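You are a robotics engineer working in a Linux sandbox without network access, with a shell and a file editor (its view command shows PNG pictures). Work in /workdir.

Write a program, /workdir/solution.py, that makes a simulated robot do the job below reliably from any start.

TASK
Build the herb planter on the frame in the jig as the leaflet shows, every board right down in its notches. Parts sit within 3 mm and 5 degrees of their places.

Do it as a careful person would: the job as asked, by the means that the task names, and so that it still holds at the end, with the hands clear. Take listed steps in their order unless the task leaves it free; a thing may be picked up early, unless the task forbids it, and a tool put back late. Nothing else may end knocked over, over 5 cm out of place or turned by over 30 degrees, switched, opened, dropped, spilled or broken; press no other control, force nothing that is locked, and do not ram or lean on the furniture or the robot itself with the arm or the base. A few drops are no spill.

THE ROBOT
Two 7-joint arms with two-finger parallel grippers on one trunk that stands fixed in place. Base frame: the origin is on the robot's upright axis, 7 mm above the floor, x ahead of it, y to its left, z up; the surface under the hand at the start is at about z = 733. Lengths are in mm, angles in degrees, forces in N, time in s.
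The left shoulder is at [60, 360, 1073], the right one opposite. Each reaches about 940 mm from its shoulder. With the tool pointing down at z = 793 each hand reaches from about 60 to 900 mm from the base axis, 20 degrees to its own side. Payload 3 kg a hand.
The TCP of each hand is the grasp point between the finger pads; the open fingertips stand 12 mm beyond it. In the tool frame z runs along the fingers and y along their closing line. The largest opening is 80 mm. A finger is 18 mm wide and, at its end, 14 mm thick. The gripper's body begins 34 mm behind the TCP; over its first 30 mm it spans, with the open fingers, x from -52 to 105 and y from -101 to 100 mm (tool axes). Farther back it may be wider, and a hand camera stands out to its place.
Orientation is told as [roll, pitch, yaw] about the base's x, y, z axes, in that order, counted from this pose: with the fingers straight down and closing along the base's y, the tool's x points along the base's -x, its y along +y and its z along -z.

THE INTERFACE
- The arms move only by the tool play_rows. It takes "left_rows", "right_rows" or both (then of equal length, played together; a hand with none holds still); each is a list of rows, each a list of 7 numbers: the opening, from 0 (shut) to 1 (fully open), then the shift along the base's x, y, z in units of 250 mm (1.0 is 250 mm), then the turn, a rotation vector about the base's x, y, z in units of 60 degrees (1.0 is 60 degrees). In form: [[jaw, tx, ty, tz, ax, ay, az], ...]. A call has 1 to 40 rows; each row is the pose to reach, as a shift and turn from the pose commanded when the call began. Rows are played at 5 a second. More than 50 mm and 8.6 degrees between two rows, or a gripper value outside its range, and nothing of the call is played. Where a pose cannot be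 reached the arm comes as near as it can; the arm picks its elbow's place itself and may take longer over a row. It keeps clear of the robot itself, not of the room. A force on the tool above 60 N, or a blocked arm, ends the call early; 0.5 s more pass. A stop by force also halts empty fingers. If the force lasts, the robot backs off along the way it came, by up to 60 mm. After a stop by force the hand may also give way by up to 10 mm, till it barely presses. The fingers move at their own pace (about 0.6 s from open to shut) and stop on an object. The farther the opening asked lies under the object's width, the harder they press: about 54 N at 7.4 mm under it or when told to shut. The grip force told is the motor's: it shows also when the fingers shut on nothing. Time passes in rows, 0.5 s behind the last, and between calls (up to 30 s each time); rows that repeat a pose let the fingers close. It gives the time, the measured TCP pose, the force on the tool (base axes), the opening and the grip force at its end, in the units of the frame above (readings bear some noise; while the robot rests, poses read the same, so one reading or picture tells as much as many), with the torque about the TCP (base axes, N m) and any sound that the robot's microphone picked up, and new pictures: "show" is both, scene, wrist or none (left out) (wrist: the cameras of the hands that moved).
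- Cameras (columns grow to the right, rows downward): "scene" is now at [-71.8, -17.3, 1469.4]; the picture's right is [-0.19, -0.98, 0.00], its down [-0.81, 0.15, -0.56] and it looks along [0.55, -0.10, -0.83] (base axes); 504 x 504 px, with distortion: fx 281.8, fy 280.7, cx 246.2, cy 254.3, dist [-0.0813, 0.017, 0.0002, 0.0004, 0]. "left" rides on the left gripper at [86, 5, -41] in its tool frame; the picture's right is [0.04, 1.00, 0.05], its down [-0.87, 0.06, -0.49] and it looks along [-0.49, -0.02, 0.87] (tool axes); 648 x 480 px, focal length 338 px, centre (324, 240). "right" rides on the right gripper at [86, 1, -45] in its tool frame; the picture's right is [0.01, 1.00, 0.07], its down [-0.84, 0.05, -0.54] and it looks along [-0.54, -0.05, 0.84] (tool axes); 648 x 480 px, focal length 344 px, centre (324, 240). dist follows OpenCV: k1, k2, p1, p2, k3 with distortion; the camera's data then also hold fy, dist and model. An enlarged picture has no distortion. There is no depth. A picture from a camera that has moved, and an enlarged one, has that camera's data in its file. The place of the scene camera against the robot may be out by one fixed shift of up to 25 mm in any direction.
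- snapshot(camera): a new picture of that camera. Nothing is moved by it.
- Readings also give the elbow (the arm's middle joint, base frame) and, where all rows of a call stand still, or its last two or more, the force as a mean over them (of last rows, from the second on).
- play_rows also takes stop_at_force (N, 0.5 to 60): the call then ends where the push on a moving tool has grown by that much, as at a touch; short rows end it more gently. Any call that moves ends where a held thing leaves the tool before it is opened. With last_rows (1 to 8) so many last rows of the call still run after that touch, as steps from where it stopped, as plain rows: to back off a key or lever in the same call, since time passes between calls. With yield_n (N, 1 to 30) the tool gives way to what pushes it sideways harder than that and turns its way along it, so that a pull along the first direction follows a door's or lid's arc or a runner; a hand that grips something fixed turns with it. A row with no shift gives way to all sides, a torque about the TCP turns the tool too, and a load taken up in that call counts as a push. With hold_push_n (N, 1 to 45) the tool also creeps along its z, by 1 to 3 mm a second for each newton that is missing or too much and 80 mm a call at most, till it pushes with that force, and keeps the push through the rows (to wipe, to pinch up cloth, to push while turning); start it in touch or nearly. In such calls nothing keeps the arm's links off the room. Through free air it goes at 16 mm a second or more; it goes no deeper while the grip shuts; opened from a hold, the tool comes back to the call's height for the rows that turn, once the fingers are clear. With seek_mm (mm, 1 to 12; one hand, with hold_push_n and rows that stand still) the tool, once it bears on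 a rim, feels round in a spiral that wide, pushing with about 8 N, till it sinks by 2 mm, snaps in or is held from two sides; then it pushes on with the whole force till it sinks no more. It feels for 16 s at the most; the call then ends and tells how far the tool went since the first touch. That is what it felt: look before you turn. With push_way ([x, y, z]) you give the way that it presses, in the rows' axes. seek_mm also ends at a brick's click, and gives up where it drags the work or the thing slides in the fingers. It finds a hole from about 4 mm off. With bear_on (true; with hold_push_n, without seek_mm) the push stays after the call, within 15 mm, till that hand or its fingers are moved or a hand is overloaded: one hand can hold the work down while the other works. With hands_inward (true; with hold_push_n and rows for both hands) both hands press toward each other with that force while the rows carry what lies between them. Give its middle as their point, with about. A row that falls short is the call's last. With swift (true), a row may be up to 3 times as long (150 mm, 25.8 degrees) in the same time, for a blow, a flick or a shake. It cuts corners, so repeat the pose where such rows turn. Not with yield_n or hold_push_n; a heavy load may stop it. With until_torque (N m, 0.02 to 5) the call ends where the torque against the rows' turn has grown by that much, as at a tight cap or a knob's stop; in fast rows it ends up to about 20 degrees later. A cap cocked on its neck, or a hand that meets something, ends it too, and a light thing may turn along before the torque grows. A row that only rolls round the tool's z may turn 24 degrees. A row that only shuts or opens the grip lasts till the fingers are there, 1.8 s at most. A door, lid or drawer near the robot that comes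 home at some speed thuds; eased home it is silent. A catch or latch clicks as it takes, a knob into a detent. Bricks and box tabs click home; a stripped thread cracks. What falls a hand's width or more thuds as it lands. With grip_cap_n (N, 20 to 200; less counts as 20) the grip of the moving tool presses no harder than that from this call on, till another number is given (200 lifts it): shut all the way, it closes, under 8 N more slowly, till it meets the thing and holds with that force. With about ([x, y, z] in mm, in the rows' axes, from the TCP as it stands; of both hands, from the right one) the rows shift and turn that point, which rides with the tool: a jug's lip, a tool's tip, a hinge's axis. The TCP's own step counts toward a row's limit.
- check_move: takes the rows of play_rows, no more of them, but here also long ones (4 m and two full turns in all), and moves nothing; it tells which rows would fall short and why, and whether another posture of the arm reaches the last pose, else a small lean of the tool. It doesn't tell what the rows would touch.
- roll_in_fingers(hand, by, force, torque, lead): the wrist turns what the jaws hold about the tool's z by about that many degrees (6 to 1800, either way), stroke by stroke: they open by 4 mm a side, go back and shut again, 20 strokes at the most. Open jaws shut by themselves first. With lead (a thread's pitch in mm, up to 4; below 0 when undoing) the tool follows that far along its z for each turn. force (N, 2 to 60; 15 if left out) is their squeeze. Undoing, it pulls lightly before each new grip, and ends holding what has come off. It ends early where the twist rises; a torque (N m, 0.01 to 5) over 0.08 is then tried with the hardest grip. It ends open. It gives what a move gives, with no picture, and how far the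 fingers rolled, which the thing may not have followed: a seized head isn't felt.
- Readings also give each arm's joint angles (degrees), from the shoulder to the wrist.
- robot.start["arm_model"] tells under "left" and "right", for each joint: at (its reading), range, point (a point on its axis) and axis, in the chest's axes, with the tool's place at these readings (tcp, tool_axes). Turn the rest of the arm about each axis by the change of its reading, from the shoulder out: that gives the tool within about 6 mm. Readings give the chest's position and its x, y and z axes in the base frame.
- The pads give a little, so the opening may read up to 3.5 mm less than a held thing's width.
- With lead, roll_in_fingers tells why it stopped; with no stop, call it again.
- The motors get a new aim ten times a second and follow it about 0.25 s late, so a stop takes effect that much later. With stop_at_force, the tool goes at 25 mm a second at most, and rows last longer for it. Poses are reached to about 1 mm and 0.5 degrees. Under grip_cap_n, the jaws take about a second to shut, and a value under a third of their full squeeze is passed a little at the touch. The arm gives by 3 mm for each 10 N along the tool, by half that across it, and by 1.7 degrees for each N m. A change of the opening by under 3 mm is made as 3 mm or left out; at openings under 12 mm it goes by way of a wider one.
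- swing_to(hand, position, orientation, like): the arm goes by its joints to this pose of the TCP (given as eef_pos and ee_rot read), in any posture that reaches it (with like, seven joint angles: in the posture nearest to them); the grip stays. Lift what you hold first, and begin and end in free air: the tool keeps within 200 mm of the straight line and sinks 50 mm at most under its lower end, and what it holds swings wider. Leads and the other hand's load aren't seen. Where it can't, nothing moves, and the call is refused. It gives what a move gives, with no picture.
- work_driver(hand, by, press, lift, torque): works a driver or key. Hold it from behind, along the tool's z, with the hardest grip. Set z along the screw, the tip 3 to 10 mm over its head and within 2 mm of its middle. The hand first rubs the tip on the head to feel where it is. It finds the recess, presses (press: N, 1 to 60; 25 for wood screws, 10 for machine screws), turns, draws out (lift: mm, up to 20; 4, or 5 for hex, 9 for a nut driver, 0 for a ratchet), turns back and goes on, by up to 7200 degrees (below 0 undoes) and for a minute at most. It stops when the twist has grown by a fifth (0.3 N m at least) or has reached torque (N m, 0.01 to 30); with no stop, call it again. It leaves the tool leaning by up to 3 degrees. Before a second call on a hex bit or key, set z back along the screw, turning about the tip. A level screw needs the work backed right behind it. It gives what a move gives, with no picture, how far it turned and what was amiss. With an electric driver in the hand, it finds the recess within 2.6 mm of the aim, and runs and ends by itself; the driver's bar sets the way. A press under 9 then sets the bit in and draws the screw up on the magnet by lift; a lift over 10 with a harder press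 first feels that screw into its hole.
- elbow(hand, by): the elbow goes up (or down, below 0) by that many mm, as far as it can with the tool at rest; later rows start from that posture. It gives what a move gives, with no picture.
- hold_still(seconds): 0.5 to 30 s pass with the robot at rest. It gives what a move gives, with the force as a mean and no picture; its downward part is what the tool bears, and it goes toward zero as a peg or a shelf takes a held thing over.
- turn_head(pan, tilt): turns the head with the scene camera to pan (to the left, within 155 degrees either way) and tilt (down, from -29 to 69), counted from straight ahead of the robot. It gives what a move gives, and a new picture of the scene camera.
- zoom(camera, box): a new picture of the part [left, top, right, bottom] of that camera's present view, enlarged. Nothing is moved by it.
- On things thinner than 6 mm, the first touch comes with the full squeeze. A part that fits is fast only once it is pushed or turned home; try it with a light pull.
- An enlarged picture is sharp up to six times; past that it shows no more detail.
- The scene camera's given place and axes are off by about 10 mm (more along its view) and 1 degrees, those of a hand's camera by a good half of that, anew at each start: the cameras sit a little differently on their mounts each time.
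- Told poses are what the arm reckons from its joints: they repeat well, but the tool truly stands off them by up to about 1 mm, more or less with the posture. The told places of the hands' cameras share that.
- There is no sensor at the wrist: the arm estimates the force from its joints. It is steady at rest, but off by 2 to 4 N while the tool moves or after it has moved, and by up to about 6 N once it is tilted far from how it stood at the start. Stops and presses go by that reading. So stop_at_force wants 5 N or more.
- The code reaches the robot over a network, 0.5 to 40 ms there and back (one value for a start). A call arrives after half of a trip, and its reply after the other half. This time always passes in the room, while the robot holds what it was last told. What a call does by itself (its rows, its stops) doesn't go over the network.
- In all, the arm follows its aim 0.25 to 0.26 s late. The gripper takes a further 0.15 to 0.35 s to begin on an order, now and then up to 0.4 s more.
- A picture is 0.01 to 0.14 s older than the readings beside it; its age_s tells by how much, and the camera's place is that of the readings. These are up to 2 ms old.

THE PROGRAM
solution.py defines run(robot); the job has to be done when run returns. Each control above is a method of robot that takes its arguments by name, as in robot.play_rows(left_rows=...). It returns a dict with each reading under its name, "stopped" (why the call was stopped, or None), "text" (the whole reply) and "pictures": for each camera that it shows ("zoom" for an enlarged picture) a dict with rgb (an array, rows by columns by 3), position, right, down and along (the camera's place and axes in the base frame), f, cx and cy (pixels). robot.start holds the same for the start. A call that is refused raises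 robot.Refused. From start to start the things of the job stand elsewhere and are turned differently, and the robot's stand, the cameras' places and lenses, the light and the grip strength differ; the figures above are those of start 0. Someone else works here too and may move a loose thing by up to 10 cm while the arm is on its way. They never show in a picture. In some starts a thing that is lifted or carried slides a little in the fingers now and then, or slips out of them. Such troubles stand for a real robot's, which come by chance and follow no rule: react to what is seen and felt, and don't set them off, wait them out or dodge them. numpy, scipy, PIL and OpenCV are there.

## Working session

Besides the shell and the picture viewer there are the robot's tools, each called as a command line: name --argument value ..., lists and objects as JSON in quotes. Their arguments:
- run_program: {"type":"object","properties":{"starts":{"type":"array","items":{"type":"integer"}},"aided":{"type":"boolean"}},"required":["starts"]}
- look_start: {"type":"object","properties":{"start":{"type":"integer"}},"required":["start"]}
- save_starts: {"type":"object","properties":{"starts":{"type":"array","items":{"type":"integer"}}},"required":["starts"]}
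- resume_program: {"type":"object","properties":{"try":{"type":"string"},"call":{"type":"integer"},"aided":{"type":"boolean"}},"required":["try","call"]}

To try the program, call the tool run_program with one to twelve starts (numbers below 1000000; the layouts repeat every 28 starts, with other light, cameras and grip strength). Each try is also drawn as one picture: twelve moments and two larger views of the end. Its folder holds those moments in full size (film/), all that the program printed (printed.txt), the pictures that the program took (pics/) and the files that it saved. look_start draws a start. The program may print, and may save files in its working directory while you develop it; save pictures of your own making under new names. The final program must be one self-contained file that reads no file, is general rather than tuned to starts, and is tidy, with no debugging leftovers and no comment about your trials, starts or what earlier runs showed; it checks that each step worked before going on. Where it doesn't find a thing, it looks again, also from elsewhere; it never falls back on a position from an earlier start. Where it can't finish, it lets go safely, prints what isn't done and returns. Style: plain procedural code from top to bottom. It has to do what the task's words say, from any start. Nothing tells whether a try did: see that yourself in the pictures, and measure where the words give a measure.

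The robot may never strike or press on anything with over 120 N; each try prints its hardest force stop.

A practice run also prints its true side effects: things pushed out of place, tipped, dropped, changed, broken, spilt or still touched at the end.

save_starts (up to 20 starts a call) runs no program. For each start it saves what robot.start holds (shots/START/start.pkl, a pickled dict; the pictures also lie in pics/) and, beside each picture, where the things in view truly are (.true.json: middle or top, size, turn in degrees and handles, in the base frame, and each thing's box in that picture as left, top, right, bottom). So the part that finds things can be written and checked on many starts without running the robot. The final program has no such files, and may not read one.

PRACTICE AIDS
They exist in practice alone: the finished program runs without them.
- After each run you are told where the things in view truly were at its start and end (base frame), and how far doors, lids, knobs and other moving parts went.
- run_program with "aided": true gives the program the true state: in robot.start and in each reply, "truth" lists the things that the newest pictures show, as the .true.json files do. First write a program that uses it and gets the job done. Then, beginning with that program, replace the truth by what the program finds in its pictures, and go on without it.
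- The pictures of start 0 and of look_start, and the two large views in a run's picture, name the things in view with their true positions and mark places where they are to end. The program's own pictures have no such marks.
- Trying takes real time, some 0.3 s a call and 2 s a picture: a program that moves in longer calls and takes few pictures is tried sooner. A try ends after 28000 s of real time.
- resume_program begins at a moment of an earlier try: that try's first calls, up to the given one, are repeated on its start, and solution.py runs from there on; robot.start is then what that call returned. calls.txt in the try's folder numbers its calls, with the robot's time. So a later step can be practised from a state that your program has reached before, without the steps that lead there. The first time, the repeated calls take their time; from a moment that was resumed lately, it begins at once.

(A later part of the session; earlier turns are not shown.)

```bash
cd /workdir && cat src/g_survey.py src/h_plan.py
```

```text
# ---------------------------------------------------------------- surveying the bench

def park(hand):
    """Takes the hand up and back to its own side, out of the other one's way."""
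    home = shift(330, 400 * SIDE[hand], 1070) @ turn(z=-60 * SIDE[hand]) @ DOWN
    if apart(home, world.aim[hand])[0] > 10:
        move(hand, at_height(world.aim[hand], max(world.aim[hand][2, 3], 1020)), home)


def look_from(hand, x, y, turned):
    """A view with the camera high over (x, y), or as near to that as the arm reaches."""
    goal = shift(x, y, 1110) @ turned @ DOWN @ shift(*-world.bracket[hand][:3, 3])
    while stretch(hand, goal) > 690:
        goal = shift(*0.015 * (shoulder(hand) - goal[:3, 3])[:2]) @ goal
    move(hand, goal)
    return snap(hand)


def sweep(stations):
    """Views of the bench at these y: out along its near half, back along its far half."""
    views = []
    for hand in HANDS:
        park(hand)
    for hand, side in SIDE.items():
        ys = sorted((y for y in stations if y * side > 0), key=abs)
        near = [(470, y, turn(x=side * (10 if n % 2 else -10)) @ turn(y=25)) for n, y in enumerate(ys)]
        across = [(610, y, turn(z=-90 * side) @ turn(y=10)) for y in ys]
        far = [(760, y, turn(z=-side * min(180, 218 - abs(y) / 11)) @ turn(y=36)) for y in reversed(ys)]
        world.jaw[hand] = 80.0
        views += [look_from(hand, *place) for place in near + across[-1:] + far + across[:-1][:1]]
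        park(hand)
    return views


def stations_near(y):
    return [station for station in range(-770, 771, 140) if abs(station - y) < 520]


def list_loose_parts(views):
    """Notes the loose parts in the views, no more of a kind than are still needed, and the bare bench."""
    wood = np.where(around(world.jig, -660, 660, -395, 420), wood_map(views), 0)
    parts = sorted(find_parts(views, wood, world.fixed + world.built), key=lambda part: -part.score)
    world.loose = []
    for kind, count in KIT.items():
        world.loose += of_kind(kind, parts)[:count - len(of_kind(kind, world.built))]
    for part in world.loose:
        erase(wood, part)
    world.bare = cv2.distanceTransform(cv2.medianBlur(np.uint8(wood < -0.3), 9), cv2.DIST_L2, 5) * CELL
    world.just_surveyed = True
    note('loose',[len(of_kind(k,world.loose)) for k in KIT],np.sort([p.score for p in world.loose])[:3]) #DBG


def first_survey():
    """Calibrates the cameras and finds the bench, the jig, the leaflet and the parts."""
    middle = range(-350, 351, 140)
    views = sweep(middle)
    for further in ([], [-490, -280, -140, 140, 280]):
        views += sweep(further)
        calibrate(views)
        balance_colours(views)
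        if found := find_jig(views, wood_map(views)):
            break
    else:
        raise GiveUp("the jig was not found")
    world.jig, world.frame = found
    views += sweep(set(stations_near(world.jig.pose[1, 3])) - set(middle))
    world.fixed = found + find_leaflet(views, world.jig)
    list_loose_parts(views)
    adjust(views, found + world.loose)


def survey_again():
    list_loose_parts(sweep(stations_near(world.jig.pose[1, 3])))


def surprising(view, part):
    """Whether the view shows, around the part, wood where none is known or bare bench where a part should be."""
    rows, columns = np.mgrid[3:view.rgb.shape[0]:6, 3:view.rgb.shape[1]:6]
    eye = camera(view)[:3, 3]
    ways = rays(view, np.column_stack([columns.ravel(), rows.ravel()])) @ camera(view)[:3, :3].T
    points = eye + ways * (world.bench - eye[2]) / np.minimum(ways[:, 2:], -0.05)
    grown, shrunk = solid(*world.fixed, *world.built, *world.loose), solid(*world.loose)
    grown[:, 4] += 2.5
    shrunk[:, 4] -= 1.5
    wood = woodness(view)[rows, columns].ravel()
    wrong = (wood > 0.12) & ~hidden(eye, points, grown) | (wood < -0.03) & hidden(eye, points, shrunk)
    wrong &= np.all(np.abs(apply(inverse(level_pose(part)), points)[:, :2]) < (half(part)[0] + 40, 110), axis=1)
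    return ndimage.binary_opening(wrong.reshape(rows.shape) & ~finger_mask(view)[rows, columns], np.ones((4, 4))).sum() > 40


# ---------------------------------------------------------------- planning

def of_kind(kind, items):
    return [item for item in items if item.kind == kind]


def without(part, items):
    return [item for item in items if item is not part]


def planter_seats():
    """The places of all parts, in the leaflet's order."""
    places = [("slat", x, 0, 27.9, 90) for x in (-60, 0, 60)]
    for course in range(6):
        z = 28 + COURSE * course
        places += [("short", side * END_X, 0, z, 90) if course % 2 else ("long", 0, side * WALL_Y, z, 0) for side in (1, -1)]
    for kind, z in (("strip", 28 + 5.5 * COURSE), ("cap", 28 + 5.5 * COURSE + 17.5)):
        places += [(kind, 0, side * WALL_Y, z, 0) for side in (1, -1)]
    return [thing(kind, world.frame.pose @ shift(*np.multiply(place, world.scale)) @ turn(z=yaw))
            for kind, *place, yaw in places]


def obstacles(*items):
    """The bench, the fixed things, what is built, and these items."""
    bench = boxes_from((0, 1500, -1500, 1500, world.bench - 100, world.bench))
    return np.concatenate([bench, solid(*world.fixed, *world.built, *items)])


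def hand_is_clear(tool, jaw, boxes, margin=0.0):
    room = gaps(placed(hand_boxes(jaw), tool), boxes, margin + 5) - margin
    return room[:8].min() > 1.2 and room[8:].min() > 4


def free_opening(tool, width, boxes):
    """The widest useful opening round a part of this width at which the hand touches nothing, or None."""
    if not hand_is_clear(tool, width + 3, boxes):
        return None
    return next(width + extra for extra in (16, 10, 6, 3) if hand_is_clear(tool, width + 2 * extra - 3, boxes))


@functools.cache
def grasps(kind, on_side):
    """Ways to take such a part from above, best first; tool is the tool's pose against the part's level pose."""
    shape = world.shapes[kind]
    length, across, height = shape.half[[0, 2, 1] if on_side else [0, 1, 2]]
    own = placed(shape.boxes, turn(x=90 * on_side))
    gaps_in_rim = {"long": [END_X], "short": [WALL_Y], "strip": [END_X, 55]}.get(kind, []) if on_side else []
    offsets = [*np.arange(0, length - 16, 11.5 * world.scale), length - 9]
    offsets = [o for o in offsets if all(abs(o - at * world.scale) > 14 for at in gaps_in_rim)]
    deepest = min(18.0, 2 * height - 2.5)
    depths = [deepest] + [depth * world.scale - 1.5 for depth in (13, 8.1, 5.7) if depth < deepest]
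    best_offset, best_pitch = (23, 20) if length > 100 else (0, 10) if length > 60 else (0, 0)
    found = []
    for offset, pitch, roll, depth in itertools.product({*offsets, *np.negative(offsets)}, range(-20, 41, 10),
                                                        (0, -6, 6, -11, 11), depths):
        tool = turn(x=roll) @ turn(y=pitch) @ DOWN
        tips = corners(placed(finger_boxes(2 * across + 6), tool))[..., 2].min(axis=1)[[0, 4]]
        tool = shift(-offset + 6 * np.sin(np.radians(pitch)), 0, height - depth - tips.min()) @ tool
        hold = depth - np.ptp(tips) - 6 * abs(np.sin(np.radians(pitch)))
        if hold > 2 and gaps(placed(hand_boxes(80)[8:], tool), own).min() > 5:
            cost = abs(offset - best_offset) / 30 + abs(pitch - best_pitch) / 15 + abs(roll) / 3 + 20 / hold
            found += [SimpleNamespace(tool=turn(z=yaw) @ tool, width=2 * across, cost=cost, hold=hold, square=not roll,
                                      central=abs(offset) < 0.5 * length) for yaw in (0, 180)]
    return sorted(found, key=lambda grasp: grasp.cost)


def way_into_seat(hand, grip, seat):
    """The seat's pose, turned as the hand can best serve it with the part at grip in the tool frame; or None."""
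    boxes = obstacles(*world.loose)
    ways = [(pose, pose @ inverse(grip)) for pose in (seat.pose @ turned for turned in symmetries(seat.kind))]
    ways = [(pose, tool) for pose, tool in ways
            if tool[2, 2] < -0.7 and in_reach(hand, tool) and hand_is_clear(tool, 2 * half(seat)[1] + 6, boxes, -1)]
    return min(ways, key=lambda way: strain(hand, way[1]), default=[None])[0]


def way_to_hand_over(giver, kind, grip):
    """The giver's pose, the part's pose and the taker's grasps for turning the part up between the hands; or None."""
    taker = OTHER[giver]
    station = shift(460, 0, world.bench + 190) @ turn(x=-45 * SIDE[taker])
    for turned in symmetries(kind):
        tool = station @ turned @ inverse(grip)
        if tool[2, 2] < -0.3 and in_reach(giver, tool):
            boxes = placed(hand_boxes(2 * world.shapes[kind].half[2] + 12), tool)
            for grasp in grasps(kind, False):
                taking = station @ grasp.tool
                if (grasp.square and grasp.hold > 8 and in_reach(taker, taking)
                        and hand_is_clear(taking, grasp.width + 16, boxes, HAND_GAP)):
                    yield tool, station, grasp


def open_grasps(part, others, limit=np.inf):
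    """The grasps of the part that a hand reaches without touching anything, as (grasp, hand, tool, opening)."""
    boxes, level = obstacles(*others), level_pose(part)
    hands = [hand for hand in HANDS if np.linalg.norm(part.pose[:3, 3] - shoulder(hand)) < 1080]
    for grasp, hand in itertools.product(grasps(part.kind, up_axis(part) == 1), hands):
        if grasp.cost > limit:
            return
        tool = level @ grasp.tool
        if in_reach(hand, tool) and (jaw := free_opening(tool, grasp.width, boxes)):
            yield grasp, hand, tool, jaw


def plan_pick(part, seat=None):
    """The best grasp of the part, preferring one that serves its next step; or None."""
    best = None
    for grasp, hand, tool, jaw in open_grasps(part, without(part, world.loose)):
        if best and grasp.cost >= best.cost:
            break
        grip = inverse(tool) @ part.pose
        cost = grasp.cost + 6 / (jaw - grasp.width) + strain(hand, tool)
        if best and cost >= best.cost:
            continue
        if right_way_up(part):
            serves = not seat or (grasp.square and grasp.central and way_into_seat(hand, grip, seat) is not None)
        else:
            serves = grasp.square and grasp.hold > 6 and any(way_to_hand_over(hand, part.kind, grip))
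        cost += 0 if serves else 4
        if (not best or cost < best.cost) and (strain(hand, tool) < 1 or can_move(hand, tool)):
            best = SimpleNamespace(hand=hand, part=part, grasp=grasp, grip=grip, jaw=jaw, cost=cost, serves=serves)
    return best


def plan_slide(part, limit):
    """Hand, tool pose and shift for sliding the part under the fingertips to where a grasp costs under limit."""
    others = without(part, world.loose)
    boxes, level = obstacles(*others), level_pose(part)
    length, height = half(part)[[0, up_axis(part)]]
    usual = grasps(part.kind, up_axis(part) == 1)[0]
    touches = []
    for hand, along, pitch, yaw in itertools.product(HANDS, (0, -0.4, 0.4, -0.75, 0.75), (15, 28, 40), range(0, 181, 15)):
        spot = apply(level, (along * length, 0, height))
        out = spot - shoulder(hand)
        tool = (shift(*spot) @ turn(z=np.degrees(np.arctan2(out[1], out[0])) - yaw * SIDE[hand]) @ turn(y=pitch)
                @ shift(-9, 0, 12) @ DOWN)
        if in_reach(hand, tool) and hand_is_clear(tool, 0, boxes, 2):
            touches.append((strain(hand, tool) + 0.5 * abs(along), hand, tool))
    for _, hand, tool in sorted(touches, key=lambda touch: touch[0])[:3]:
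        pulls = []
        for angle in np.radians(range(0, 360, 15)):
            for distance in range(10, 161, 10):
                pull = shift(distance * np.cos(angle), distance * np.sin(angle))
                if not (gaps(placed(solid(part), pull), boxes[1:]).min() > 2 and in_reach(hand, pull @ tool)
                        and hand_is_clear(pull @ tool, 0, boxes)):
                    break
                room = gaps(placed(hand_boxes(usual.width + 12), pull @ level @ usual.tool), boxes[1:])
                too_far = max(stretch(hand, shift(*(pull @ level)[:3, 3]) @ DOWN) - 680, 0)
                pulls.append((too_far - min(room[8:].min(), 15) - 8 * min(room[:8].min(), 3) + 0.1 * distance, pull))
        for _, pull in sorted(pulls, key=lambda pull: pull[0])[:3]:
            if any(open_grasps(thing(part.kind, pull @ part.pose), others, limit)):
                return hand, tool, pull
    return None


def free_spot(hand, next_hand):
    """The tool pose that sets the held part down, as it is now, on open bench that the next hand reaches; or None."""
    part = held_part(hand)
    lying = inverse(part.pose) @ level_pose(part)
    boxes = obstacles(*world.loose)[1:]
    keep_off = placed(boxes_from((-235, 235, -175, 900, 0, 100)), world.jig.pose)
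    spots = apply(world.jig.pose, [(x, y, 0) for x in range(-560, 561, 20) for y in range(-350, 100, 20)])
    spots = [spot for spot in spots if all(280 < np.linalg.norm((spot - shoulder(h))[:2]) < 740 for h in (hand, next_hand))]
    spots.sort(key=lambda spot: np.hypot(spot[0] - 430, spot[1] - 420 * SIDE[hand] * (hand == next_hand)))
    for room, spot, yaw in itertools.product((36, 22), spots, (90, 0, 30, 60, 120, 150)):
        place = shift(*spot) @ shift(z=half(part)[up_axis(part)]) @ turn(z=heading(world.jig.pose) + yaw)
        body = solid(thing(part.kind, place @ inverse(lying)))
        outline = corners(body).reshape(-1, 3)
        if (sample(world.bare, cells(outline)).min() > room and apply(inverse(world.jig.pose), outline)[:, 1].min() > -365
                and gaps(body, keep_off).min() > 0 and gaps(body, boxes, 50).min() > room):
            tools = [place @ turn(z=flip) @ inverse(world.held[hand].pose @ lying) for flip in (0, 180)]
            tools = [tool for tool in tools if in_reach(hand, tool) and hand_is_clear(tool, 60, boxes)]
            if tools and strain(hand, best := min(tools, key=lambda tool: strain(hand, tool))) < 1:
                return best
    return None
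```

```bash
cd /workdir && cat src/i_act.py src/j_job.py src/z_dev.py mk.py dev.py
```

```text
# ---------------------------------------------------------------- handling

def held_part(hand):
    return thing(world.held[hand].kind, tool_pose(hand) @ world.held[hand].pose)


def go(hand, *goals, **options):
    """A move through free air that has to arrive, with what the hand holds."""
    if not move(hand, *goals, **options) or (world.held[hand] and opening(hand) < 5):
        raise Setback(f"the {hand} hand was stopped: {world.reply['stopped'] or 'out of reach'}")


def feel(hand, goal, force=9.0, step=5.0):
    """A slow move that ends at a touch; gives how far short of the goal the tool is."""
    way = difference(goal, world.aim[hand])[0]
    move(hand, goal, step=step, stop_at_force=force)
    note('feel',np.concatenate(difference(tool_pose(hand),goal)),world.reply[hand+'_wrist_force'],world.reply['stopped']) #DBG
    return difference(goal, tool_pose(hand))[0] @ way / np.linalg.norm(way)


def rise(hand, by, step=12.0):
    go(hand, shift(z=by) @ world.aim[hand], step=step, settle=0)


def travel(hand, goal):
    """Up, across above all that is on the bench and clear of the leaflet, and down to the goal."""
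    if not world.held[OTHER[hand]]:
        park(OTHER[hand])
    way, spin = difference(goal, world.aim[hand])
    if np.linalg.norm(way[:2]) < 12 and np.linalg.norm(spin) < 5:
        return go(hand, goal, step=20.0)
    top = corners(solid(world.frame, *world.built, *world.loose))[..., 2].max() + 35
    load = np.concatenate([hand_boxes(80), solid(*filter(None, [world.held[hand]]))])
    legs = []
    for pose in (world.aim[hand], goal):
        above = shift(z=max(top - corners(placed(load, pose))[..., 2].min(), 0)) @ pose
        behind = max((inverse(world.jig.pose) @ pose)[1, 3] - 70, 0)
        legs.append([above, shift(*-behind * world.jig.pose[:3, 1]) @ above])
    return go(hand, *legs[0], *legs[1][::-1], goal)


def confirm(hand, part):
    """Looks at the part again from close by, since it may have been moved."""
    view = snap(hand)
    seen = fit_on_bench(thing(part.kind, part.pose), [view], obstacles(*without(part, world.loose))[1:], 4.0)
    fresh, world.just_surveyed = world.just_surveyed, False
    note('confirm',part.kind,np.concatenate(difference(seen.pose,part.pose)),seen.score,surprising(view,part)) #DBG
    if seen.score < 0.35 or (not fresh and surprising(view, part)):
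        raise Setback("things are not where they were")
    part.pose = seen.pose


def grip(hand, width):
    """Shuts the fingers; tells whether they hold something of this width."""
    set_jaw(hand, 0)
    note('grip',opening(hand),width,world.reply[hand+'_gripper_force'],world.reply[hand+'_wrist_force']) #DBG
    return -4.5 < opening(hand) - width < 3.5


def let_go(hand, extra):
    set_jaw(hand, opening(hand) + extra)
    part, world.held[hand] = held_part(hand), None
    return part


def pick(plan):
    hand, part = plan.hand, plan.part
    note('PICK',hand,part.kind,up_axis(part),part.pose[:3,3],'grip',plan.grip[:3,3],'jaw',plan.jaw,'cost',plan.cost,plan.serves) #DBG
    world.jaw[hand] = plan.jaw
    travel(hand, shift(z=70) @ part.pose @ inverse(plan.grip))
    confirm(hand, part)
    tool = part.pose @ inverse(plan.grip)
    go(hand, shift(z=35) @ tool)
    if feel(hand, tool) > 2.5 or not grip(hand, plan.grasp.width):
        set_jaw(hand, plan.jaw)
        raise Setback("the part could not be gripped")
    world.held[hand] = thing(part.kind, plan.grip)
    world.loose = without(part, world.loose)
    rise(hand, 45)


def measure_grip(hand):
    """Finds how the part lies in the fingers now; gives the view."""
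    view, held = snap(hand), world.held[hand]
    seen = thing(held.kind, view.tool @ held.pose)
    free = np.array([1, 0, 1, 0, 1, 0] if abs(held.pose[1, 1]) > 0.7 else [1, 1, 0, 0, 0, 1])
    fit(seen, [view], solid(), 0.5 + 2 * free, reaches=(12, 8, 5, 4))
    note('in hand',np.concatenate(difference(inverse(view.tool@held.pose)@seen.pose,np.eye(4))),seen.score) #DBG
    held.pose = inverse(view.tool) @ seen.pose
    return view


def set_down(hand, next_hand):
    measure_grip(hand)
    if (tool := free_spot(hand, next_hand)) is None:
        raise GiveUp("there is no free room on the bench")
    note('SET DOWN',tool[:3,3]) #DBG
    travel(hand, shift(z=12) @ tool)
    feel(hand, shift(z=-1.5) @ tool, step=4.0)
    world.loose.append(let_go(hand, 16))
    rise(hand, 45, step=20.0)


def hand_over(giver):
    """Passes a part that lay on its side to the other hand, which takes it by its upper edge."""
    taker, kind = OTHER[giver], world.held[giver].kind
    tool, station, grasp = next(way_to_hand_over(giver, kind, world.held[giver].pose))
    note('HAND OVER',tool[:3,3],(station@grasp.tool)[:3,3],grasp.cost) #DBG
    travel(giver, tool)
    world.jaw[taker] = grasp.width + 16
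    go(taker, station @ shift(z=70) @ grasp.tool)
    views = [measure_grip(giver), snap(taker)]
    part = thing(kind, min((held_part(giver).pose @ s for s in symmetries(kind)), key=lambda pose: apart(pose, station)[1]))
    fit(part, views[1:], placed(hand_boxes(opening(giver)), tool_pose(giver)), [2, 2, 2, 1, 1, 1], reaches=(10, 6, 4, 3))
    note('seen by taker',np.concatenate(difference(inverse(station)@part.pose,np.eye(4))),part.score) #DBG
    go(taker, part.pose @ shift(z=28) @ grasp.tool)
    if feel(taker, part.pose @ grasp.tool) > 3 or not grip(taker, grasp.width):
        set_jaw(taker, grasp.width + 16)
        go(taker, part.pose @ shift(z=70) @ grasp.tool)
        raise Setback("the part could not be handed over")
    world.held[taker] = thing(kind, inverse(grasp.tool))
    let_go(giver, 12)
    go(giver, world.aim[giver] @ shift(z=-90), step=20.0)
    park(giver)
    return taker


def slide(part, hand, tool, pull):
    """Presses lightly on the part with the shut fingers and draws it over the bench."""
    note('SLIDE',hand,part.kind,tool[:3,3],tool[:3,2],pull[:3,3]) #DBG
    world.jaw[hand] = 0.0
    against_part = inverse(part.pose) @ tool
    travel(hand, shift(z=60) @ tool)
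    confirm(hand, part)
    tool = shift(z=-2.5) @ part.pose @ against_part
    go(hand, shift(z=20) @ tool)
    if feel(hand, tool, force=14.0, step=3.0) > 5 or feel(hand, pull @ tool, force=25.0) > 6:
        raise Setback("the part could not be drawn nearer")
    part.pose = pull @ part.pose
    rise(hand, 60)
    confirm(hand, part)


def planter_offset(view, seat, blockers):
    """The shift from where the planter is known to be to where this view shows it."""
    world.shapes["planter"] = joined([world.frame, *world.built], seat.pose)
    seen = fit(thing("planter", seat.pose), [view], np.concatenate([solid(world.jig), blockers]),
               [1, 1, 1, 0.1, 0.1, 0.3], reaches=(7, 5, 3, 3))
    note('planter',np.concatenate(difference(inverse(seat.pose)@seen.pose,np.eye(4))),seen.score) #DBG
    return seen.pose @ inverse(seat.pose)


def put_in(hand, seat):
    """Lowers the held part into the seat and lets go; tells whether it went down."""
    sink = {"slat": 8, "cap": 15.5}.get(seat.kind, 20) * world.scale
    for dx, dy in ((0, 0), (0, 0), (1, 0), (-1, 0), (0, 1), (0, -1)):
        for height in (sink + 45, sink + 12):
            if (place := way_into_seat(hand, world.held[hand].pose, seat)) is None:
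                return False
            travel(hand, shift(z=height) @ place @ inverse(world.held[hand].pose))
            view = measure_grip(hand)
        place = planter_offset(view, seat, solid(held_part(hand))) @ place
        tool = place @ shift(dx, dy) @ inverse(world.held[hand].pose)
        note('hover',np.concatenate(difference(tool_pose(hand),world.aim[hand]))) #DBG
        go(hand, shift(z=sink + 4) @ tool, step=5.0)
        note('above',np.concatenate(difference(tool_pose(hand),shift(z=sink + 4) @ tool))) #DBG
        if feel(hand, shift(z=-3) @ tool, force=14.0, step=3.0) < 4.5:
            let_go(hand, 9)
            rise(hand, 60)
            return True
        rise(hand, sink)
    return False


def check_seated(hand, seat):
    """Looks at the part that was just put in, and notes it as built only if it is down in its place."""
    view = snap(hand)
    offset = planter_offset(view, seat, solid(seat))
    seen = fit(thing(seat.kind, offset @ seat.pose), [view], obstacles()[1:], [2, 2, 2, 1, 2, 2], reaches=(7, 5, 3, 3))
    way, spin = difference(inverse(offset @ seat.pose) @ seen.pose, np.eye(4))
    note('SEATED',seat.kind,len(world.built),way,spin,seen.score) #DBG
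    if seen.score < 0.35 or np.abs(way).max() > 2.2 or np.abs(spin).max() > 3:
        raise Setback("the part is not down in its place")
    world.built.append(thing(seat.kind, seat.pose @ shift(*way[:2]) @ turn(z=spin[2])))


# ---------------------------------------------------------------- the job

def bring(plan, seat=None):
    """Takes the part, turns it up if need be, and puts it into the seat, or else down nearer; tells if it is in."""
    pick(plan)
    hand = plan.hand
    if plan.serves and not right_way_up(plan.part):
        hand = hand_over(hand)
    if seat and plan.serves and abs(inverse(world.held[hand].pose)[0, 3]) < 55 and put_in(hand, seat):
        check_seated(hand, seat)
        return True
    next_hand = hand if not seat else "left" if seat.pose[1, 3] > 0 else "right"
    if free_spot(hand, next_hand) is not None:
        set_down(hand, next_hand)
    else:
        set_down(hand, hand)
        free_up(min(world.loose, key=lambda part: np.hypot(part.pose[0, 3] - 420, part.pose[1, 3])))
    return False


def free_up(part):
    """Brings out a part that is hard to get at, or else takes its nearest neighbour away."""
    plan = plan_pick(part)
    cost = plan.grasp.cost if plan else np.inf
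    if cost > AWKWARD + 2 and (stroke := plan_slide(part, cost - 2)):
        slide(part, *stroke)
    elif plan:
        bring(plan)
    else:
        neighbours = sorted(without(part, world.loose), key=lambda other: gaps(solid(other), solid(part), 200).min())
        if not (plan := next(filter(None, map(plan_pick, neighbours[:4])), None)):
            raise Setback(f"a {NAMES[part.kind]} cannot be reached")
        bring(plan)


def advance(seat):
    """Does the next thing that filling the seat takes; tells whether it is filled."""
    parts = of_kind(seat.kind, world.loose)
    if not parts:
        raise Setback(f"no {NAMES[seat.kind]} was found")
    plans = filter(None, (plan_pick(part, seat) for part in parts))
    plan = min(plans, key=lambda plan: plan.cost + apart(plan.part.pose, world.jig.pose)[0] / 25, default=None)
    shut_in = [part for part in without(plan and plan.part, world.loose) if not any(open_grasps(part, [seat], AWKWARD))]
    if plan and not shut_in:
        return bring(plan, seat)
    free_up(min(shut_in or parts, key=lambda part: part.pose[0, 3]))
    return False


def clear_hands():
    """Sets down what is still held, and parks both hands."""
    for hand in sorted(HANDS, key=lambda hand: bool(world.held[hand])):
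        if world.held[hand] and opening(hand) > 5:
            set_down(hand, hand)
        world.held[hand] = None
        park(hand)


def fill(seat):
    for _ in range(16):
        checkpoint() #DBG
        try:
            if advance(seat):
                return
        except Setback as setback:
            print("Looking again:", setback)
            note('SETBACK',setback) #DBG
            clear_hands()
            survey_again()
    raise GiveUp(f"a {NAMES[seat.kind]} could not be fitted")


def run(robot):
    world.robot, world.reply = robot, robot.start
    world.aim = {hand: tool_pose(hand) for hand in HANDS}
    world.jaw = {hand: 80.0 for hand in HANDS}
    world.held = {hand: None for hand in HANDS}
    world.bracket = {hand: inverse(tool_pose(hand)) @ told_camera(robot.start["pictures"][hand]) for hand in HANDS}
    world.mount, world.mount_doubt = {hand: np.eye(4) for hand in HANDS}, 9.0
    world.grey, world.shapes, world.built = {}, {}, []
    try:
        first_survey()
        build()
        print("The planter is built.")
    except GiveUp as reason:
        print(f"Not done: {reason}; {sum(KIT.values()) - len(world.built)} parts are not fitted.")
    clear_hands()


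def build():
    for seat in planter_seats()[len(world.built):]:
        if seat.kind == "cap":
            seat.pose = at_height(world.built[-2].pose, seat.pose[2, 3])
        fill(seat)


# ================= dev harness
import pickle, time, copy, traceback, os
np.set_printoptions(precision=2,suppress=True,linewidth=200)
class _Proxy:
    def __init__(s,r): s._r=r; s.n=0; s.start=r.start; s.Refused=r.Refused; s.truth=r.start.get('truth'); s.t=0
    def __getattr__(s,name):
        f=getattr(s._r,name)
        def call(**k):
            s.n+=1
            r=f(**k)
            s.t=r.get('time',s.t)
            if r.get('truth'): s.truth=r['truth']
            if name=='play_rows' and (r.get('sound') or 'heard' in r['text'] or 'sound' in r['text']): note('SOUND',[l for l in r['text'].split('\n') if 'sound' in l or 'heard' in l])
            if name=='play_rows' and r['stopped'] and 'stop_at_force' not in k: note('STOP',r['stopped'])
            return r
        return call
def note(*a):
    print(f"{world.robot.n:4d} {world.robot.t:6.1f}",*[round(float(x),2) if isinstance(x,(float,np.floating)) else x for x in a],file=_LOG,flush=True)
def _state():
    return {k:v for k,v in vars(world).items() if k not in('robot','reply','shapes','bare')}|{'leaflet_shape':world.shapes.get('leaflet')}
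def _dump(x):
    with open('states.pkl','ab') as f: pickle.dump(x,f)
def checkpoint():
    note('--- checkpoint',len(world.built),'elbows',world.reply['left_elbow'],world.reply['right_elbow'])
    _dump(('cp',world.robot.n,_state(),cv2.imencode('.png',np.uint8(np.minimum(world.bare,60)))[1],{k:world.robot.start[k] for k in('arm_model','chest position')}))
    if len(world.built)>=STOP_AT or _SET[0]>MAX_SETBACKS: raise GiveUp('dev stop')
_snap=snap
def snap(hand):
    v=_snap(hand)
    _dump(('view',world.robot.n,_state(),{k:x for k,x in vars(v).items() if k not in('rgb','smooth')},world.robot.truth))
    return v
_SET=[0]; _again=survey_again
def survey_again():
    _SET[0]+=1
    if _SET[0]<=MAX_SETBACKS: _again()
_run=run
def run(robot):
    global _LOG
    _LOG=open('log.txt','w')
    robot=_Proxy(robot)
    try:
        if RESUME:
            _,n,st,bare,start=pickle.loads(RESUME)
            robot.start=dict(robot.start)|start; robot.n=n
            world.shapes={'leaflet':st.pop('leaflet_shape')}; vars(world).update(st); set_scale(world.scale)
            world.bare=np.float32(cv2.imdecode(bare,0)); world.robot=robot; world.reply=robot.start
            if 'left_eef_pos' not in world.reply: world.reply=robot.hold_still(seconds=0.5)
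            try: build()
            except GiveUp as e: print('gave up',e)
            clear_hands()
        else: _run(robot)
    except Exception:
        note(traceback.format_exc())
        print('CRASH')
    note('END',len(world.built))
    print(' '*3000)
# build solution.py: mk.py final | mk.py [stop=N] [set=N] [resume=DIR:CALL]
import sys,glob,pickle
a=dict(x.split('=') for x in sys.argv[1:] if '=' in x)
src=''.join(open(f).read() for f in sorted(glob.glob('/workdir/src/[a-m]_*.py')))
def records(d):
    with open(d+'/states.pkl','rb') as f:
        while True:
            try: yield pickle.load(f)
            except EOFError: return
if __name__=='__main__':
    if 'final' in sys.argv:
        src=''.join(l for l in src.splitlines(True) if '#DBG' not in l)
    else:
        res=None
        if 'resume' in a:
            d,n=a['resume'].split(':'); res=pickle.dumps([r for r in records('/workdir/runs/'+d) if r[0]=='cp' and r[1]==int(n)][0])
        src+=open('/workdir/src/z_dev.py').read()+f"\nSTOP_AT={a.get('stop',99)}; MAX_SETBACKS={a.get('set',99)}; RESUME={res!r}\n"
    compile(src,'solution.py','exec'); open('/workdir/solution.py','w').write(src); print(len(src.splitlines()),'lines')
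import pickle,glob,numpy as np,cv2,time,sys
from mont import mont
from PIL import Image
_src=''.join(open(f).read() for f in sorted(glob.glob('/workdir/src/[a-m]_*.py')))
open('/tmp/lib_dev.py','w').write(_src)
exec(compile(_src,'/tmp/lib_dev.py','exec'))
np.set_printoptions(precision=2,suppress=True,linewidth=200)
def load(path):
    d,truth=pickle.load(open(path,'rb'))
    world.mount={h:np.eye(4) for h in HANDS}; world.mount_doubt=9.; world.grey={}; world.shapes={}
    world.robot=SimpleNamespace(start=d[0]['read'])
    views=[]; world.reply=d[0]['read']; world.bracket={p['cam']:inverse(tool_pose(p['cam']))@told_camera(p) for p in d[1:3]}
    for p in d:
        if p['cam'] in HANDS and p['position'][1]<(520 if 'start10' in path else 400):
            views.append(make_view(p['cam'],p))
    return views,truth
def loadcal(d):
    import os
    views,truth=load(d+'/pics.pkl')
    if not os.path.exists(d+'/cal.pkl'):
        P=None; calibrate(views); balance_colours(views); z=world.bench
        pickle.dump((world.mount,world.grey,P,z),open(d+'/cal.pkl','wb'))
    world.mount,world.grey,P,world.bench=pickle.load(open(d+'/cal.pkl','rb')); world.mount_doubt=2.
    return views,truth,P
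def draw(v,items,k=2,extra=None):
    im=cv2.resize(v.rgb,None,fx=k,fy=k,interpolation=cv2.INTER_CUBIC)
    for it in items:
        P,px,n=visible_edges(v,it,solid(*[o for o in items if o is not it]))
        for p in px: cv2.circle(im,tuple((((p+.5)*k-.5)*8).round().astype(int)),8,(0,255,255),-1,cv2.LINE_AA,3)
    return im[::-1,::-1].copy()
NAME={'floor slat':'slat','long notched board':'long','short notched board':'short','dowelled strip':'strip','dark cap rail':'cap'}

def sdir(s): return sorted(glob.glob(f'/workdir/runs/00[789]_start{s}'))[0]
```

```bash
cd /workdir && cat runs/010_start0/log.txt | cut -c1-220 | head -120; ls runs/010_start0 runs/010_start0/pics | head -120; head -30 runs/010_start0/calls.txt | cut -c1-200
```

```text
  49   70.2 loose [3, 6, 6, 2, 2] [0.77 0.78 0.8 ]
  49   70.2 --- checkpoint 0 elbows [-145.0, 465.0, 1304.2] [-148.0, -393.1, 1323.0]
  49   70.2 SLIDE right cap [ 865.25 -259.11  763.15] [ 0.59 -0.25 -0.77] [-35.36 -35.36   0.  ]
  51   91.1 confirm cap [-0.42  0.49 -0.   -0.   -0.    0.16] 0.82 False
  53   94.1 feel [ 0.87  0.12  3.15  0.03 -0.12  0.09] [0.3, -1.9, 4.3] None
  54   97.0 feel [ 0.43  1.08  3.45  0.07 -0.24  0.15] [2.7, 0.2, 7.6] None
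  56   98.8 confirm cap [-0.92  0.49  0.   -0.   -0.    0.07] 0.82 False
  56   98.8 --- checkpoint 0 elbows [-145.0, 465.0, 1304.2] [355.1, -327.0, 1209.0]
  56   98.8 PICK right slat 2 [ 802.49 -471.59  739.73] grip [-0.    0.   13.39] jaw 58.24 cost 3.76 True
  58  103.6 confirm slat [ 0.03  0.59  0.    0.   -0.    0.07] 0.77 False
  60  106.6 feel [ 0.28  0.51 -0.32  0.02  0.1  -0.08] [-0.3, -1.2, 2.0] None
  61  108.5 grip 41.1 42.24 54.2 [-0.4, -1.1, 2.1]
  64  113.7 in hand [ 0.09 -0.16 -0.01  0.18 -0.24  0.03] 0.73
  66  114.8 in hand [ 0.04 -0.01  0.02  0.17 -0.1   0.05] 0.71
  66  114.8 planter [ 0.22 -0.94  1.23 -0.08 -0.09 -0.  ] 0.63
  66  114.8 hover [ 0.11 -0.58 -0.08  0.04 -0.03 -0.06]
  67  116.0 above [-0.04  0.46  0.67 -0.28  0.08  0.07]
  68  117.9 feel [ 0.96  0.26  3.62  0.19 -0.27 -0.03] [2.9, 0.0, 5.0] None
  71  121.2 planter [ 0.32 -0.87  1.13 -0.05  0.    0.02] 0.79
  71  121.2 SEATED slat 0 [0.08 0.34 0.27] [0.11 0.01 0.02] 0.79
  71  121.2 --- checkpoint 1 elbows [-145.0, 465.0, 1304.2] [282.1, -262.9, 1292.0]
  71  121.2 PICK right slat 2 [ 843.01 -563.    739.73] grip [0.26 0.   7.5 ] jaw 58.24 cost 3.4 True
  73  124.9 confirm slat [ 0.43  0.14  0.   -0.   -0.    0.  ] 0.82 False
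  75  128.2 feel [ 0.4   0.35  0.14 -0.16  0.32  0.13] [1.1, 1.0, 1.3] None
  76  130.0 grip 41.2 42.24 53.8 [0.9, 0.8, 1.1]
  79  134.8 in hand [-0.3   0.16  0.31  0.01  0.23 -0.11] 0.78
  81  135.9 in hand [-0.01 -0.09  0.08 -0.04  0.07  0.11] 0.77
  81  135.9 planter [ 0.54 -0.7   1.21 -0.01 -0.06 -0.06] 0.46
  81  135.9 hover [ 0.1  -0.29 -0.01  0.19 -0.04 -0.05]
  82  137.1 above [-0.2   0.41 -0.45 -0.16  0.09  0.12]
  83  139.0 feel [ 0.7   0.31  3.7  -0.07 -0.02 -0.37] [-1.0, -0.5, 7.0] None
  86  142.4 planter [ 0.25 -0.77  1.48 -0.08 -0.04 -0.02] 0.71
  86  142.4 SEATED slat 1 [0.19 0.47 0.3 ] [-0.16  0.16 -0.47] 0.75
  86  142.4 --- checkpoint 2 elbows [-145.0, 464.9, 1305.0] [268.0, -274.0, 1309.0]
  86  142.4 PICK right slat 2 [ 587.96 -722.62  739.73] grip [ 0.    0.   13.39] jaw 58.24 cost 3.28 True
  88  146.0 confirm slat [-0.15 -0.18  0.   -0.   -0.    0.01] 0.78 False
  90  149.1 feel [ 0.69 -0.01  0.48  0.01  0.   -0.08] [0.7, 1.5, 0.7] None
  91  150.9 grip 41.1 42.24 53.6 [0.9, 0.0, 1.1]
  94  155.5 in hand [-0.1   0.13  0.19  0.01  0.07 -0.13] 0.73
  96  156.6 in hand [ 0.15 -0.01  0.35  0.08  0.04 -0.01] 0.81
  96  156.6 planter [ 0.12 -0.82  1.38 -0.09  0.05 -0.02] 0.61
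  96  156.6 hover [ 0.11  0.17  0.01  0.1  -0.27  0.18]
  97  157.8 above [-0.04 -0.5   0.19  0.19  0.02 -0.24]
  98  159.7 feel [ 0.66  0.6   3.44 -0.03 -0.16  0.17] [1.1, 1.5, 3.2] None
 101  163.1 planter [-0.1  -0.88  1.52 -0.07  0.09 -0.02] 0.77
 101  163.1 SEATED slat 2 [0.21 0.78 0.24] [0.27 0.15 0.12] 0.77
 101  163.1 --- checkpoint 3 elbows [-145.0, 464.9, 1305.0] [273.9, -311.9, 1315.0]
 105  163.1 PICK right long 2 [660.26 -14.72 752.08] grip [-28.74   0.    13.94] jaw 30.79 cost 2.84 True
 107  165.9 confirm long [ 0.21 -1.14  0.    0.   -0.    0.04] 0.75 False
 109  169.2 feel [ 0.37  0.15  0.09 -0.19  0.03 -0.18] [1.2, -0.8, 1.4] None
 110  170.5 grip 14.2 14.79 53.7 [1.5, -1.3, 4.3]
 113  175.3 in hand [ 0.17 -0.01 -0.22 -0.27  0.07  0.13] 0.64
 115  176.5 in hand [-0.06 -0.    0.33 -0.04  0.17 -0.01] 0.66
 115  176.5 planter [ 0.67 -0.08  1.2  -0.02  0.01 -0.04] 0.79
 115  176.5 hover [ 0.34  0.17  0.11 -0.09  0.14  0.03]
 116  177.6 above [ 0.46  0.19 -0.37 -0.07  0.22  0.07]
 117  180.3 feel [ 0.76  0.09  3.65 -0.02 -0.26  0.04] [0.0, 0.5, 6.9] None
 120  184.0 planter [ 0.48  0.01  0.93  0.01 -0.03  0.04] 0.72
 120  184.0 SEATED long 3 [-0.09  0.51  2.07] [ 0.03  0.52 -0.01] 0.78
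 120  184.0 --- checkpoint 4 elbows [-145.0, 464.9, 1305.0] [315.0, -300.1, 1269.1]
 121  184.0 PICK right long 2 [657.42  29.95 752.08] grip [-28.74  -0.    13.94] jaw 24.79 cost 2.89 True
 123  187.7 confirm long [-0.52 -0.39  0.   -0.   -0.    0.12] 0.8 False
 125  190.9 feel [ 0.04  0.7   0.29  0.02  0.1  -0.07] [1.7, -2.8, 0.0] None
 126  192.2 grip 14.2 14.79 54.1 [1.6, -1.5, -0.3]
 129  196.9 in hand [ 0.02  0.2  -0.47  0.21 -0.22  0.26] 0.64
 131  198.0 in hand [ 0.09 -0.08  0.39 -0.03 -0.1  -0.02] 0.66
 131  198.0 planter [ 0.57 -0.32  1.45  0.01 -0.02 -0.01] 0.73
 131  198.0 hover [ 0.18 -0.16  0.25  0.15  0.07  0.27]
 132  199.2 above [0.51 1.64 2.75 0.24 0.07 0.07]
 133  200.7 feel [-5.19  1.54 23.67  0.08  1.41  0.38] [-1.3, -1.3, 1.2] stopped in row 5 (right hand): the force on the tool changed by as much as was asked; the commanded pose now lies on the row's line, as far along a
 136  202.7 in hand [-0.06  0.16 -0.41  0.21  0.11  0.15] 0.65
 138  203.8 in hand [ 0.03 -0.06  0.16 -0.13 -0.07 -0.  ] 0.65
 138  203.8 planter [ 0.44  0.34  1.24  0.01 -0.03 -0.01] 0.6
 138  203.8 hover [ 0.43  0.14  0.23 -0.    0.02  0.22]
 139  205.0 above [ 0.43  0.46  2.61  0.29 -0.13 -0.18]
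 140  206.2 feel [-0.07  0.56 30.33  0.55  0.41  0.11] [-1.9, 0.1, 5.1] stopped in row 4 (right hand): the force on the tool changed by as much as was asked; the commanded pose now lies on the row's line, as far along as
 143  208.1 in hand [-0.05  0.12 -0.34  0.16  0.03  0.04] 0.64
 145  209.2 in hand [ 0.05 -0.09  0.16 -0.12 -0.02 -0.02] 0.64
 145  209.2 planter [ 0.61  0.31  1.55 -0.02 -0.04 -0.03] 0.63
 145  209.2 hover [ 0.33  0.26 -0.11  0.17  0.08  0.08]
 146  210.4 above [ 0.26  0.04  2.13  0.29 -0.03  0.12]
 147  211.7 feel [-0.34  1.34 29.75 -0.    0.01 -0.18] [-2.1, 1.4, 4.8] stopped in row 4 (right hand): the force on the tool changed by as much as was asked; the commanded pose now lies on the row's line, as far along as
 150  213.6 in hand [ 0.13  0.08  0.28  0.13 -0.75  0.06] 0.65
 152  214.7 in hand [ 0.07 -0.05  0.16 -0.1   0.02  0.01] 0.65
 152  214.7 planter [ 0.57  0.22  1.23 -0.01 -0.07 -0.03] 0.68
 152  214.7 hover [ 0.28  0.02 -0.01 -0.14  0.    0.08]
 153  215.8 above [ 0.47  0.96  2.29  0.25 -0.16  0.25]
 154  217.1 feel [ 0.77  0.86 30.61  0.36 -0.08  0.32] [-1.7, 1.3, 3.6] stopped in row 4 (right hand): the force on the tool changed by as much as was asked; the commanded pose now lies on the row's line, as far along as
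 157  218.9 in hand [ 0.03  0.07 -0.04  0.12  0.04 -0.  ] 0.65
 159  220.1 in hand [ 0.01 -0.1   0.02 -0.17  0.01 -0.02] 0.65
 159  220.1 planter [ 0.53  0.23  1.29 -0.02 -0.08 -0.01] 0.67
 159  220.1 hover [ 0.28  0.17  0.09 -0.1   0.01  0.08]
 160  221.2 above [-0.26 -0.02  1.42  0.2  -0.21  0.21]
 161  222.5 feel [-0.66  0.18 29.45  0.41 -0.14  0.18] [-1.9, -0.5, 2.7] stopped in row 4 (right hand): the force on the tool changed by as much as was asked; the commanded pose now lies on the row's line, as far along a
 164  224.3 in hand [ 0.    0.17  0.31  0.09 -0.28  0.05] 0.63
 166  225.5 in hand [-0.01 -0.2  -0.01 -0.07 -0.   -0.1 ] 0.64
 166  225.5 planter [ 0.55  0.28  1.39  0.   -0.07 -0.04] 0.64
 166  225.5 hover [ 0.21 -0.02  0.59  0.14 -0.07 -0.04]
 167  226.6 above [-0.37  1.5   2.42  0.28 -0.08  0.15]
 168  227.9 feel [-0.27  1.1  30.74  0.28 -0.08  0.25] [-0.2, -0.2, 4.0] stopped in row 4 (right hand): the force on the tool changed by as much as was asked; the commanded pose now lies on the row's line, as far along a
 170  228.8 in hand [ 0.05  0.06 -0.54  0.03  0.53  0.03] 0.68
 170  228.8 SET DOWN [ 348.22 -439.44  775.54]
 172  233.3 feel [ 0.68  0.14  1.76  0.01  0.06 -0.  ] [-1.2, -0.5, 4.7] None
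 174  236.0 --- checkpoint 4 elbows [-145.0, 464.9, 1305.0] [131.0, -381.0, 1391.0]
 175  236.0 PICK right long 2 [668.27  69.42 752.08] grip [-28.74  -0.    13.94] jaw 30.79 cost 2.8 True
 177  240.2 confirm long [-0.76 -0.13  0.   -0.   -0.    0.14] 0.8 False
 179  243.5 feel [ 0.62 -0.37  0.88  0.12  0.2  -0.05] [1.0, 0.0, -1.1] None
 180  244.8 grip 14.1 14.79 53.7 [1.3, -0.6, 1.3]
 183  249.6 in hand [ 0.14  0.16 -0.85  0.23  0.16  0.14] 0.6
 185  250.8 in hand [ 0.08 -0.14  0.52 -0.03 -0.23 -0.06] 0.64
 185  250.8 planter [ 0.25  0.51  1.4  -0.03 -0.07 -0.06] 0.63
 185  250.8 hover [ 0.07  0.17  0.22 -0.1   0.18  0.09]
 186  251.9 above [0.12 0.89 2.02 0.34 0.14 0.22]
 187  253.2 feel [ 0.02  1.39 30.44  0.38 -0.43  0.03] [-0.6, 1.3, 0.5] stopped in row 4 (right hand): the force on the tool changed by as much as was asked; the commanded pose now lies on the row's line, as far along as
 190  255.1 in hand [-0.08  0.19 -0.78  0.15  0.24  0.09] 0.6
 192  256.2 in hand [ 0.11 -0.15  0.72 -0.16 -0.32 -0.03] 0.64
 192  256.2 planter [ 0.61  0.46  1.27 -0.05 -0.06 -0.02] 0.65
 192  256.2 hover [0.21 0.32 0.47 0.03 0.25 0.04]
 193  257.4 above [-0.03 -0.15  1.86  0.4   0.1   0.05]
 194  258.6 feel [ 0.57  0.65 30.39  0.11  0.23  0.12] [-2.1, 2.4, 3.6] stopped in row 4 (right hand): the force on the tool changed by as much as was asked; the commanded pose now lies on the row's line, as far along as
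runs/010_start0:
calls.txt
film
film.png
log.txt
pics
printed.txt
solution.py
states.pkl

runs/010_start0/pics:
000_left.json
000_left.png
000_right.json
000_right.png
000_scene.json
000_scene.png
005_right.json
005_right.png
007_right.json
007_right.png
009_right.json
009_right.png
012_right.json
012_right.png
014_right.json
014_right.png
016_right.json
016_right.png
019_right.json
019_right.png
021_right.json
021_right.png
025_left.json
025_left.png
027_left.json
027_left.png
030_left.json
030_left.png
032_left.json
032_left.png
035_left.json
035_left.png
037_left.json
037_left.png
039_left.json
039_left.png
042_left.json
042_left.png
046_right.json
046_right.png
048_right.json
048_right.png
050_right.json
050_right.png
053_right.json
053_right.png
055_right.json
055_right.png
058_right.json
058_right.png
062_right.json
062_right.png
068_right.json
068_right.png
071_right.json
071_right.png
078_right.json
078_right.png
080_right.json
080_right.png
086_right.json
086_right.png
089_right.json
089_right.png
096_right.json
096_right.png
098_right.json
098_right.png
104_right.json
104_right.png
106_right.json
106_right.png
113_right.json
113_right.png
115_right.json
115_right.png
121_right.json
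121_right.png
127_right.json
127_right.png
134_right.json
134_right.png
136_right.json
136_right.png
142_right.json
142_right.png
145_right.json
145_right.png
152_right.json
152_right.png
154_right.json
154_right.png
160_right.json
160_right.png
162_right.json
162_right.png
167_right.json
167_right.png
169_right.json
169_right.png
175_right.json
175_right.png
177_right.json
177_right.png
182_right.json
182_right.png
184_right.json
184_right.png
190_right.json
1 2.3 s play_rows
2 4.8 s play_rows
3 8.1 s play_rows
4 8.1 s snapshot
5 10.4 s play_rows
6 10.4 s snapshot
7 11.8 s play_rows
8 11.8 s snapshot
9 14.9 s play_rows
10 14.9 s snapshot
11 18.0 s play_rows
12 18.0 s snapshot
13 19.7 s play_rows
14 19.7 s snapshot
15 21.2 s play_rows
16 21.3 s snapshot
17 24.4 s play_rows
18 24.4 s snapshot
19 27.5 s play_rows
20 30.1 s play_rows
21 30.1 s snapshot
22 31.6 s play_rows
23 31.6 s snapshot
24 33.1 s play_rows
25 33.1 s snapshot
26 36.2 s play_rows
27 36.2 s snapshot
28 39.5 s play_rows
29 39.5 s snapshot
30 41.2 s play_rows
```

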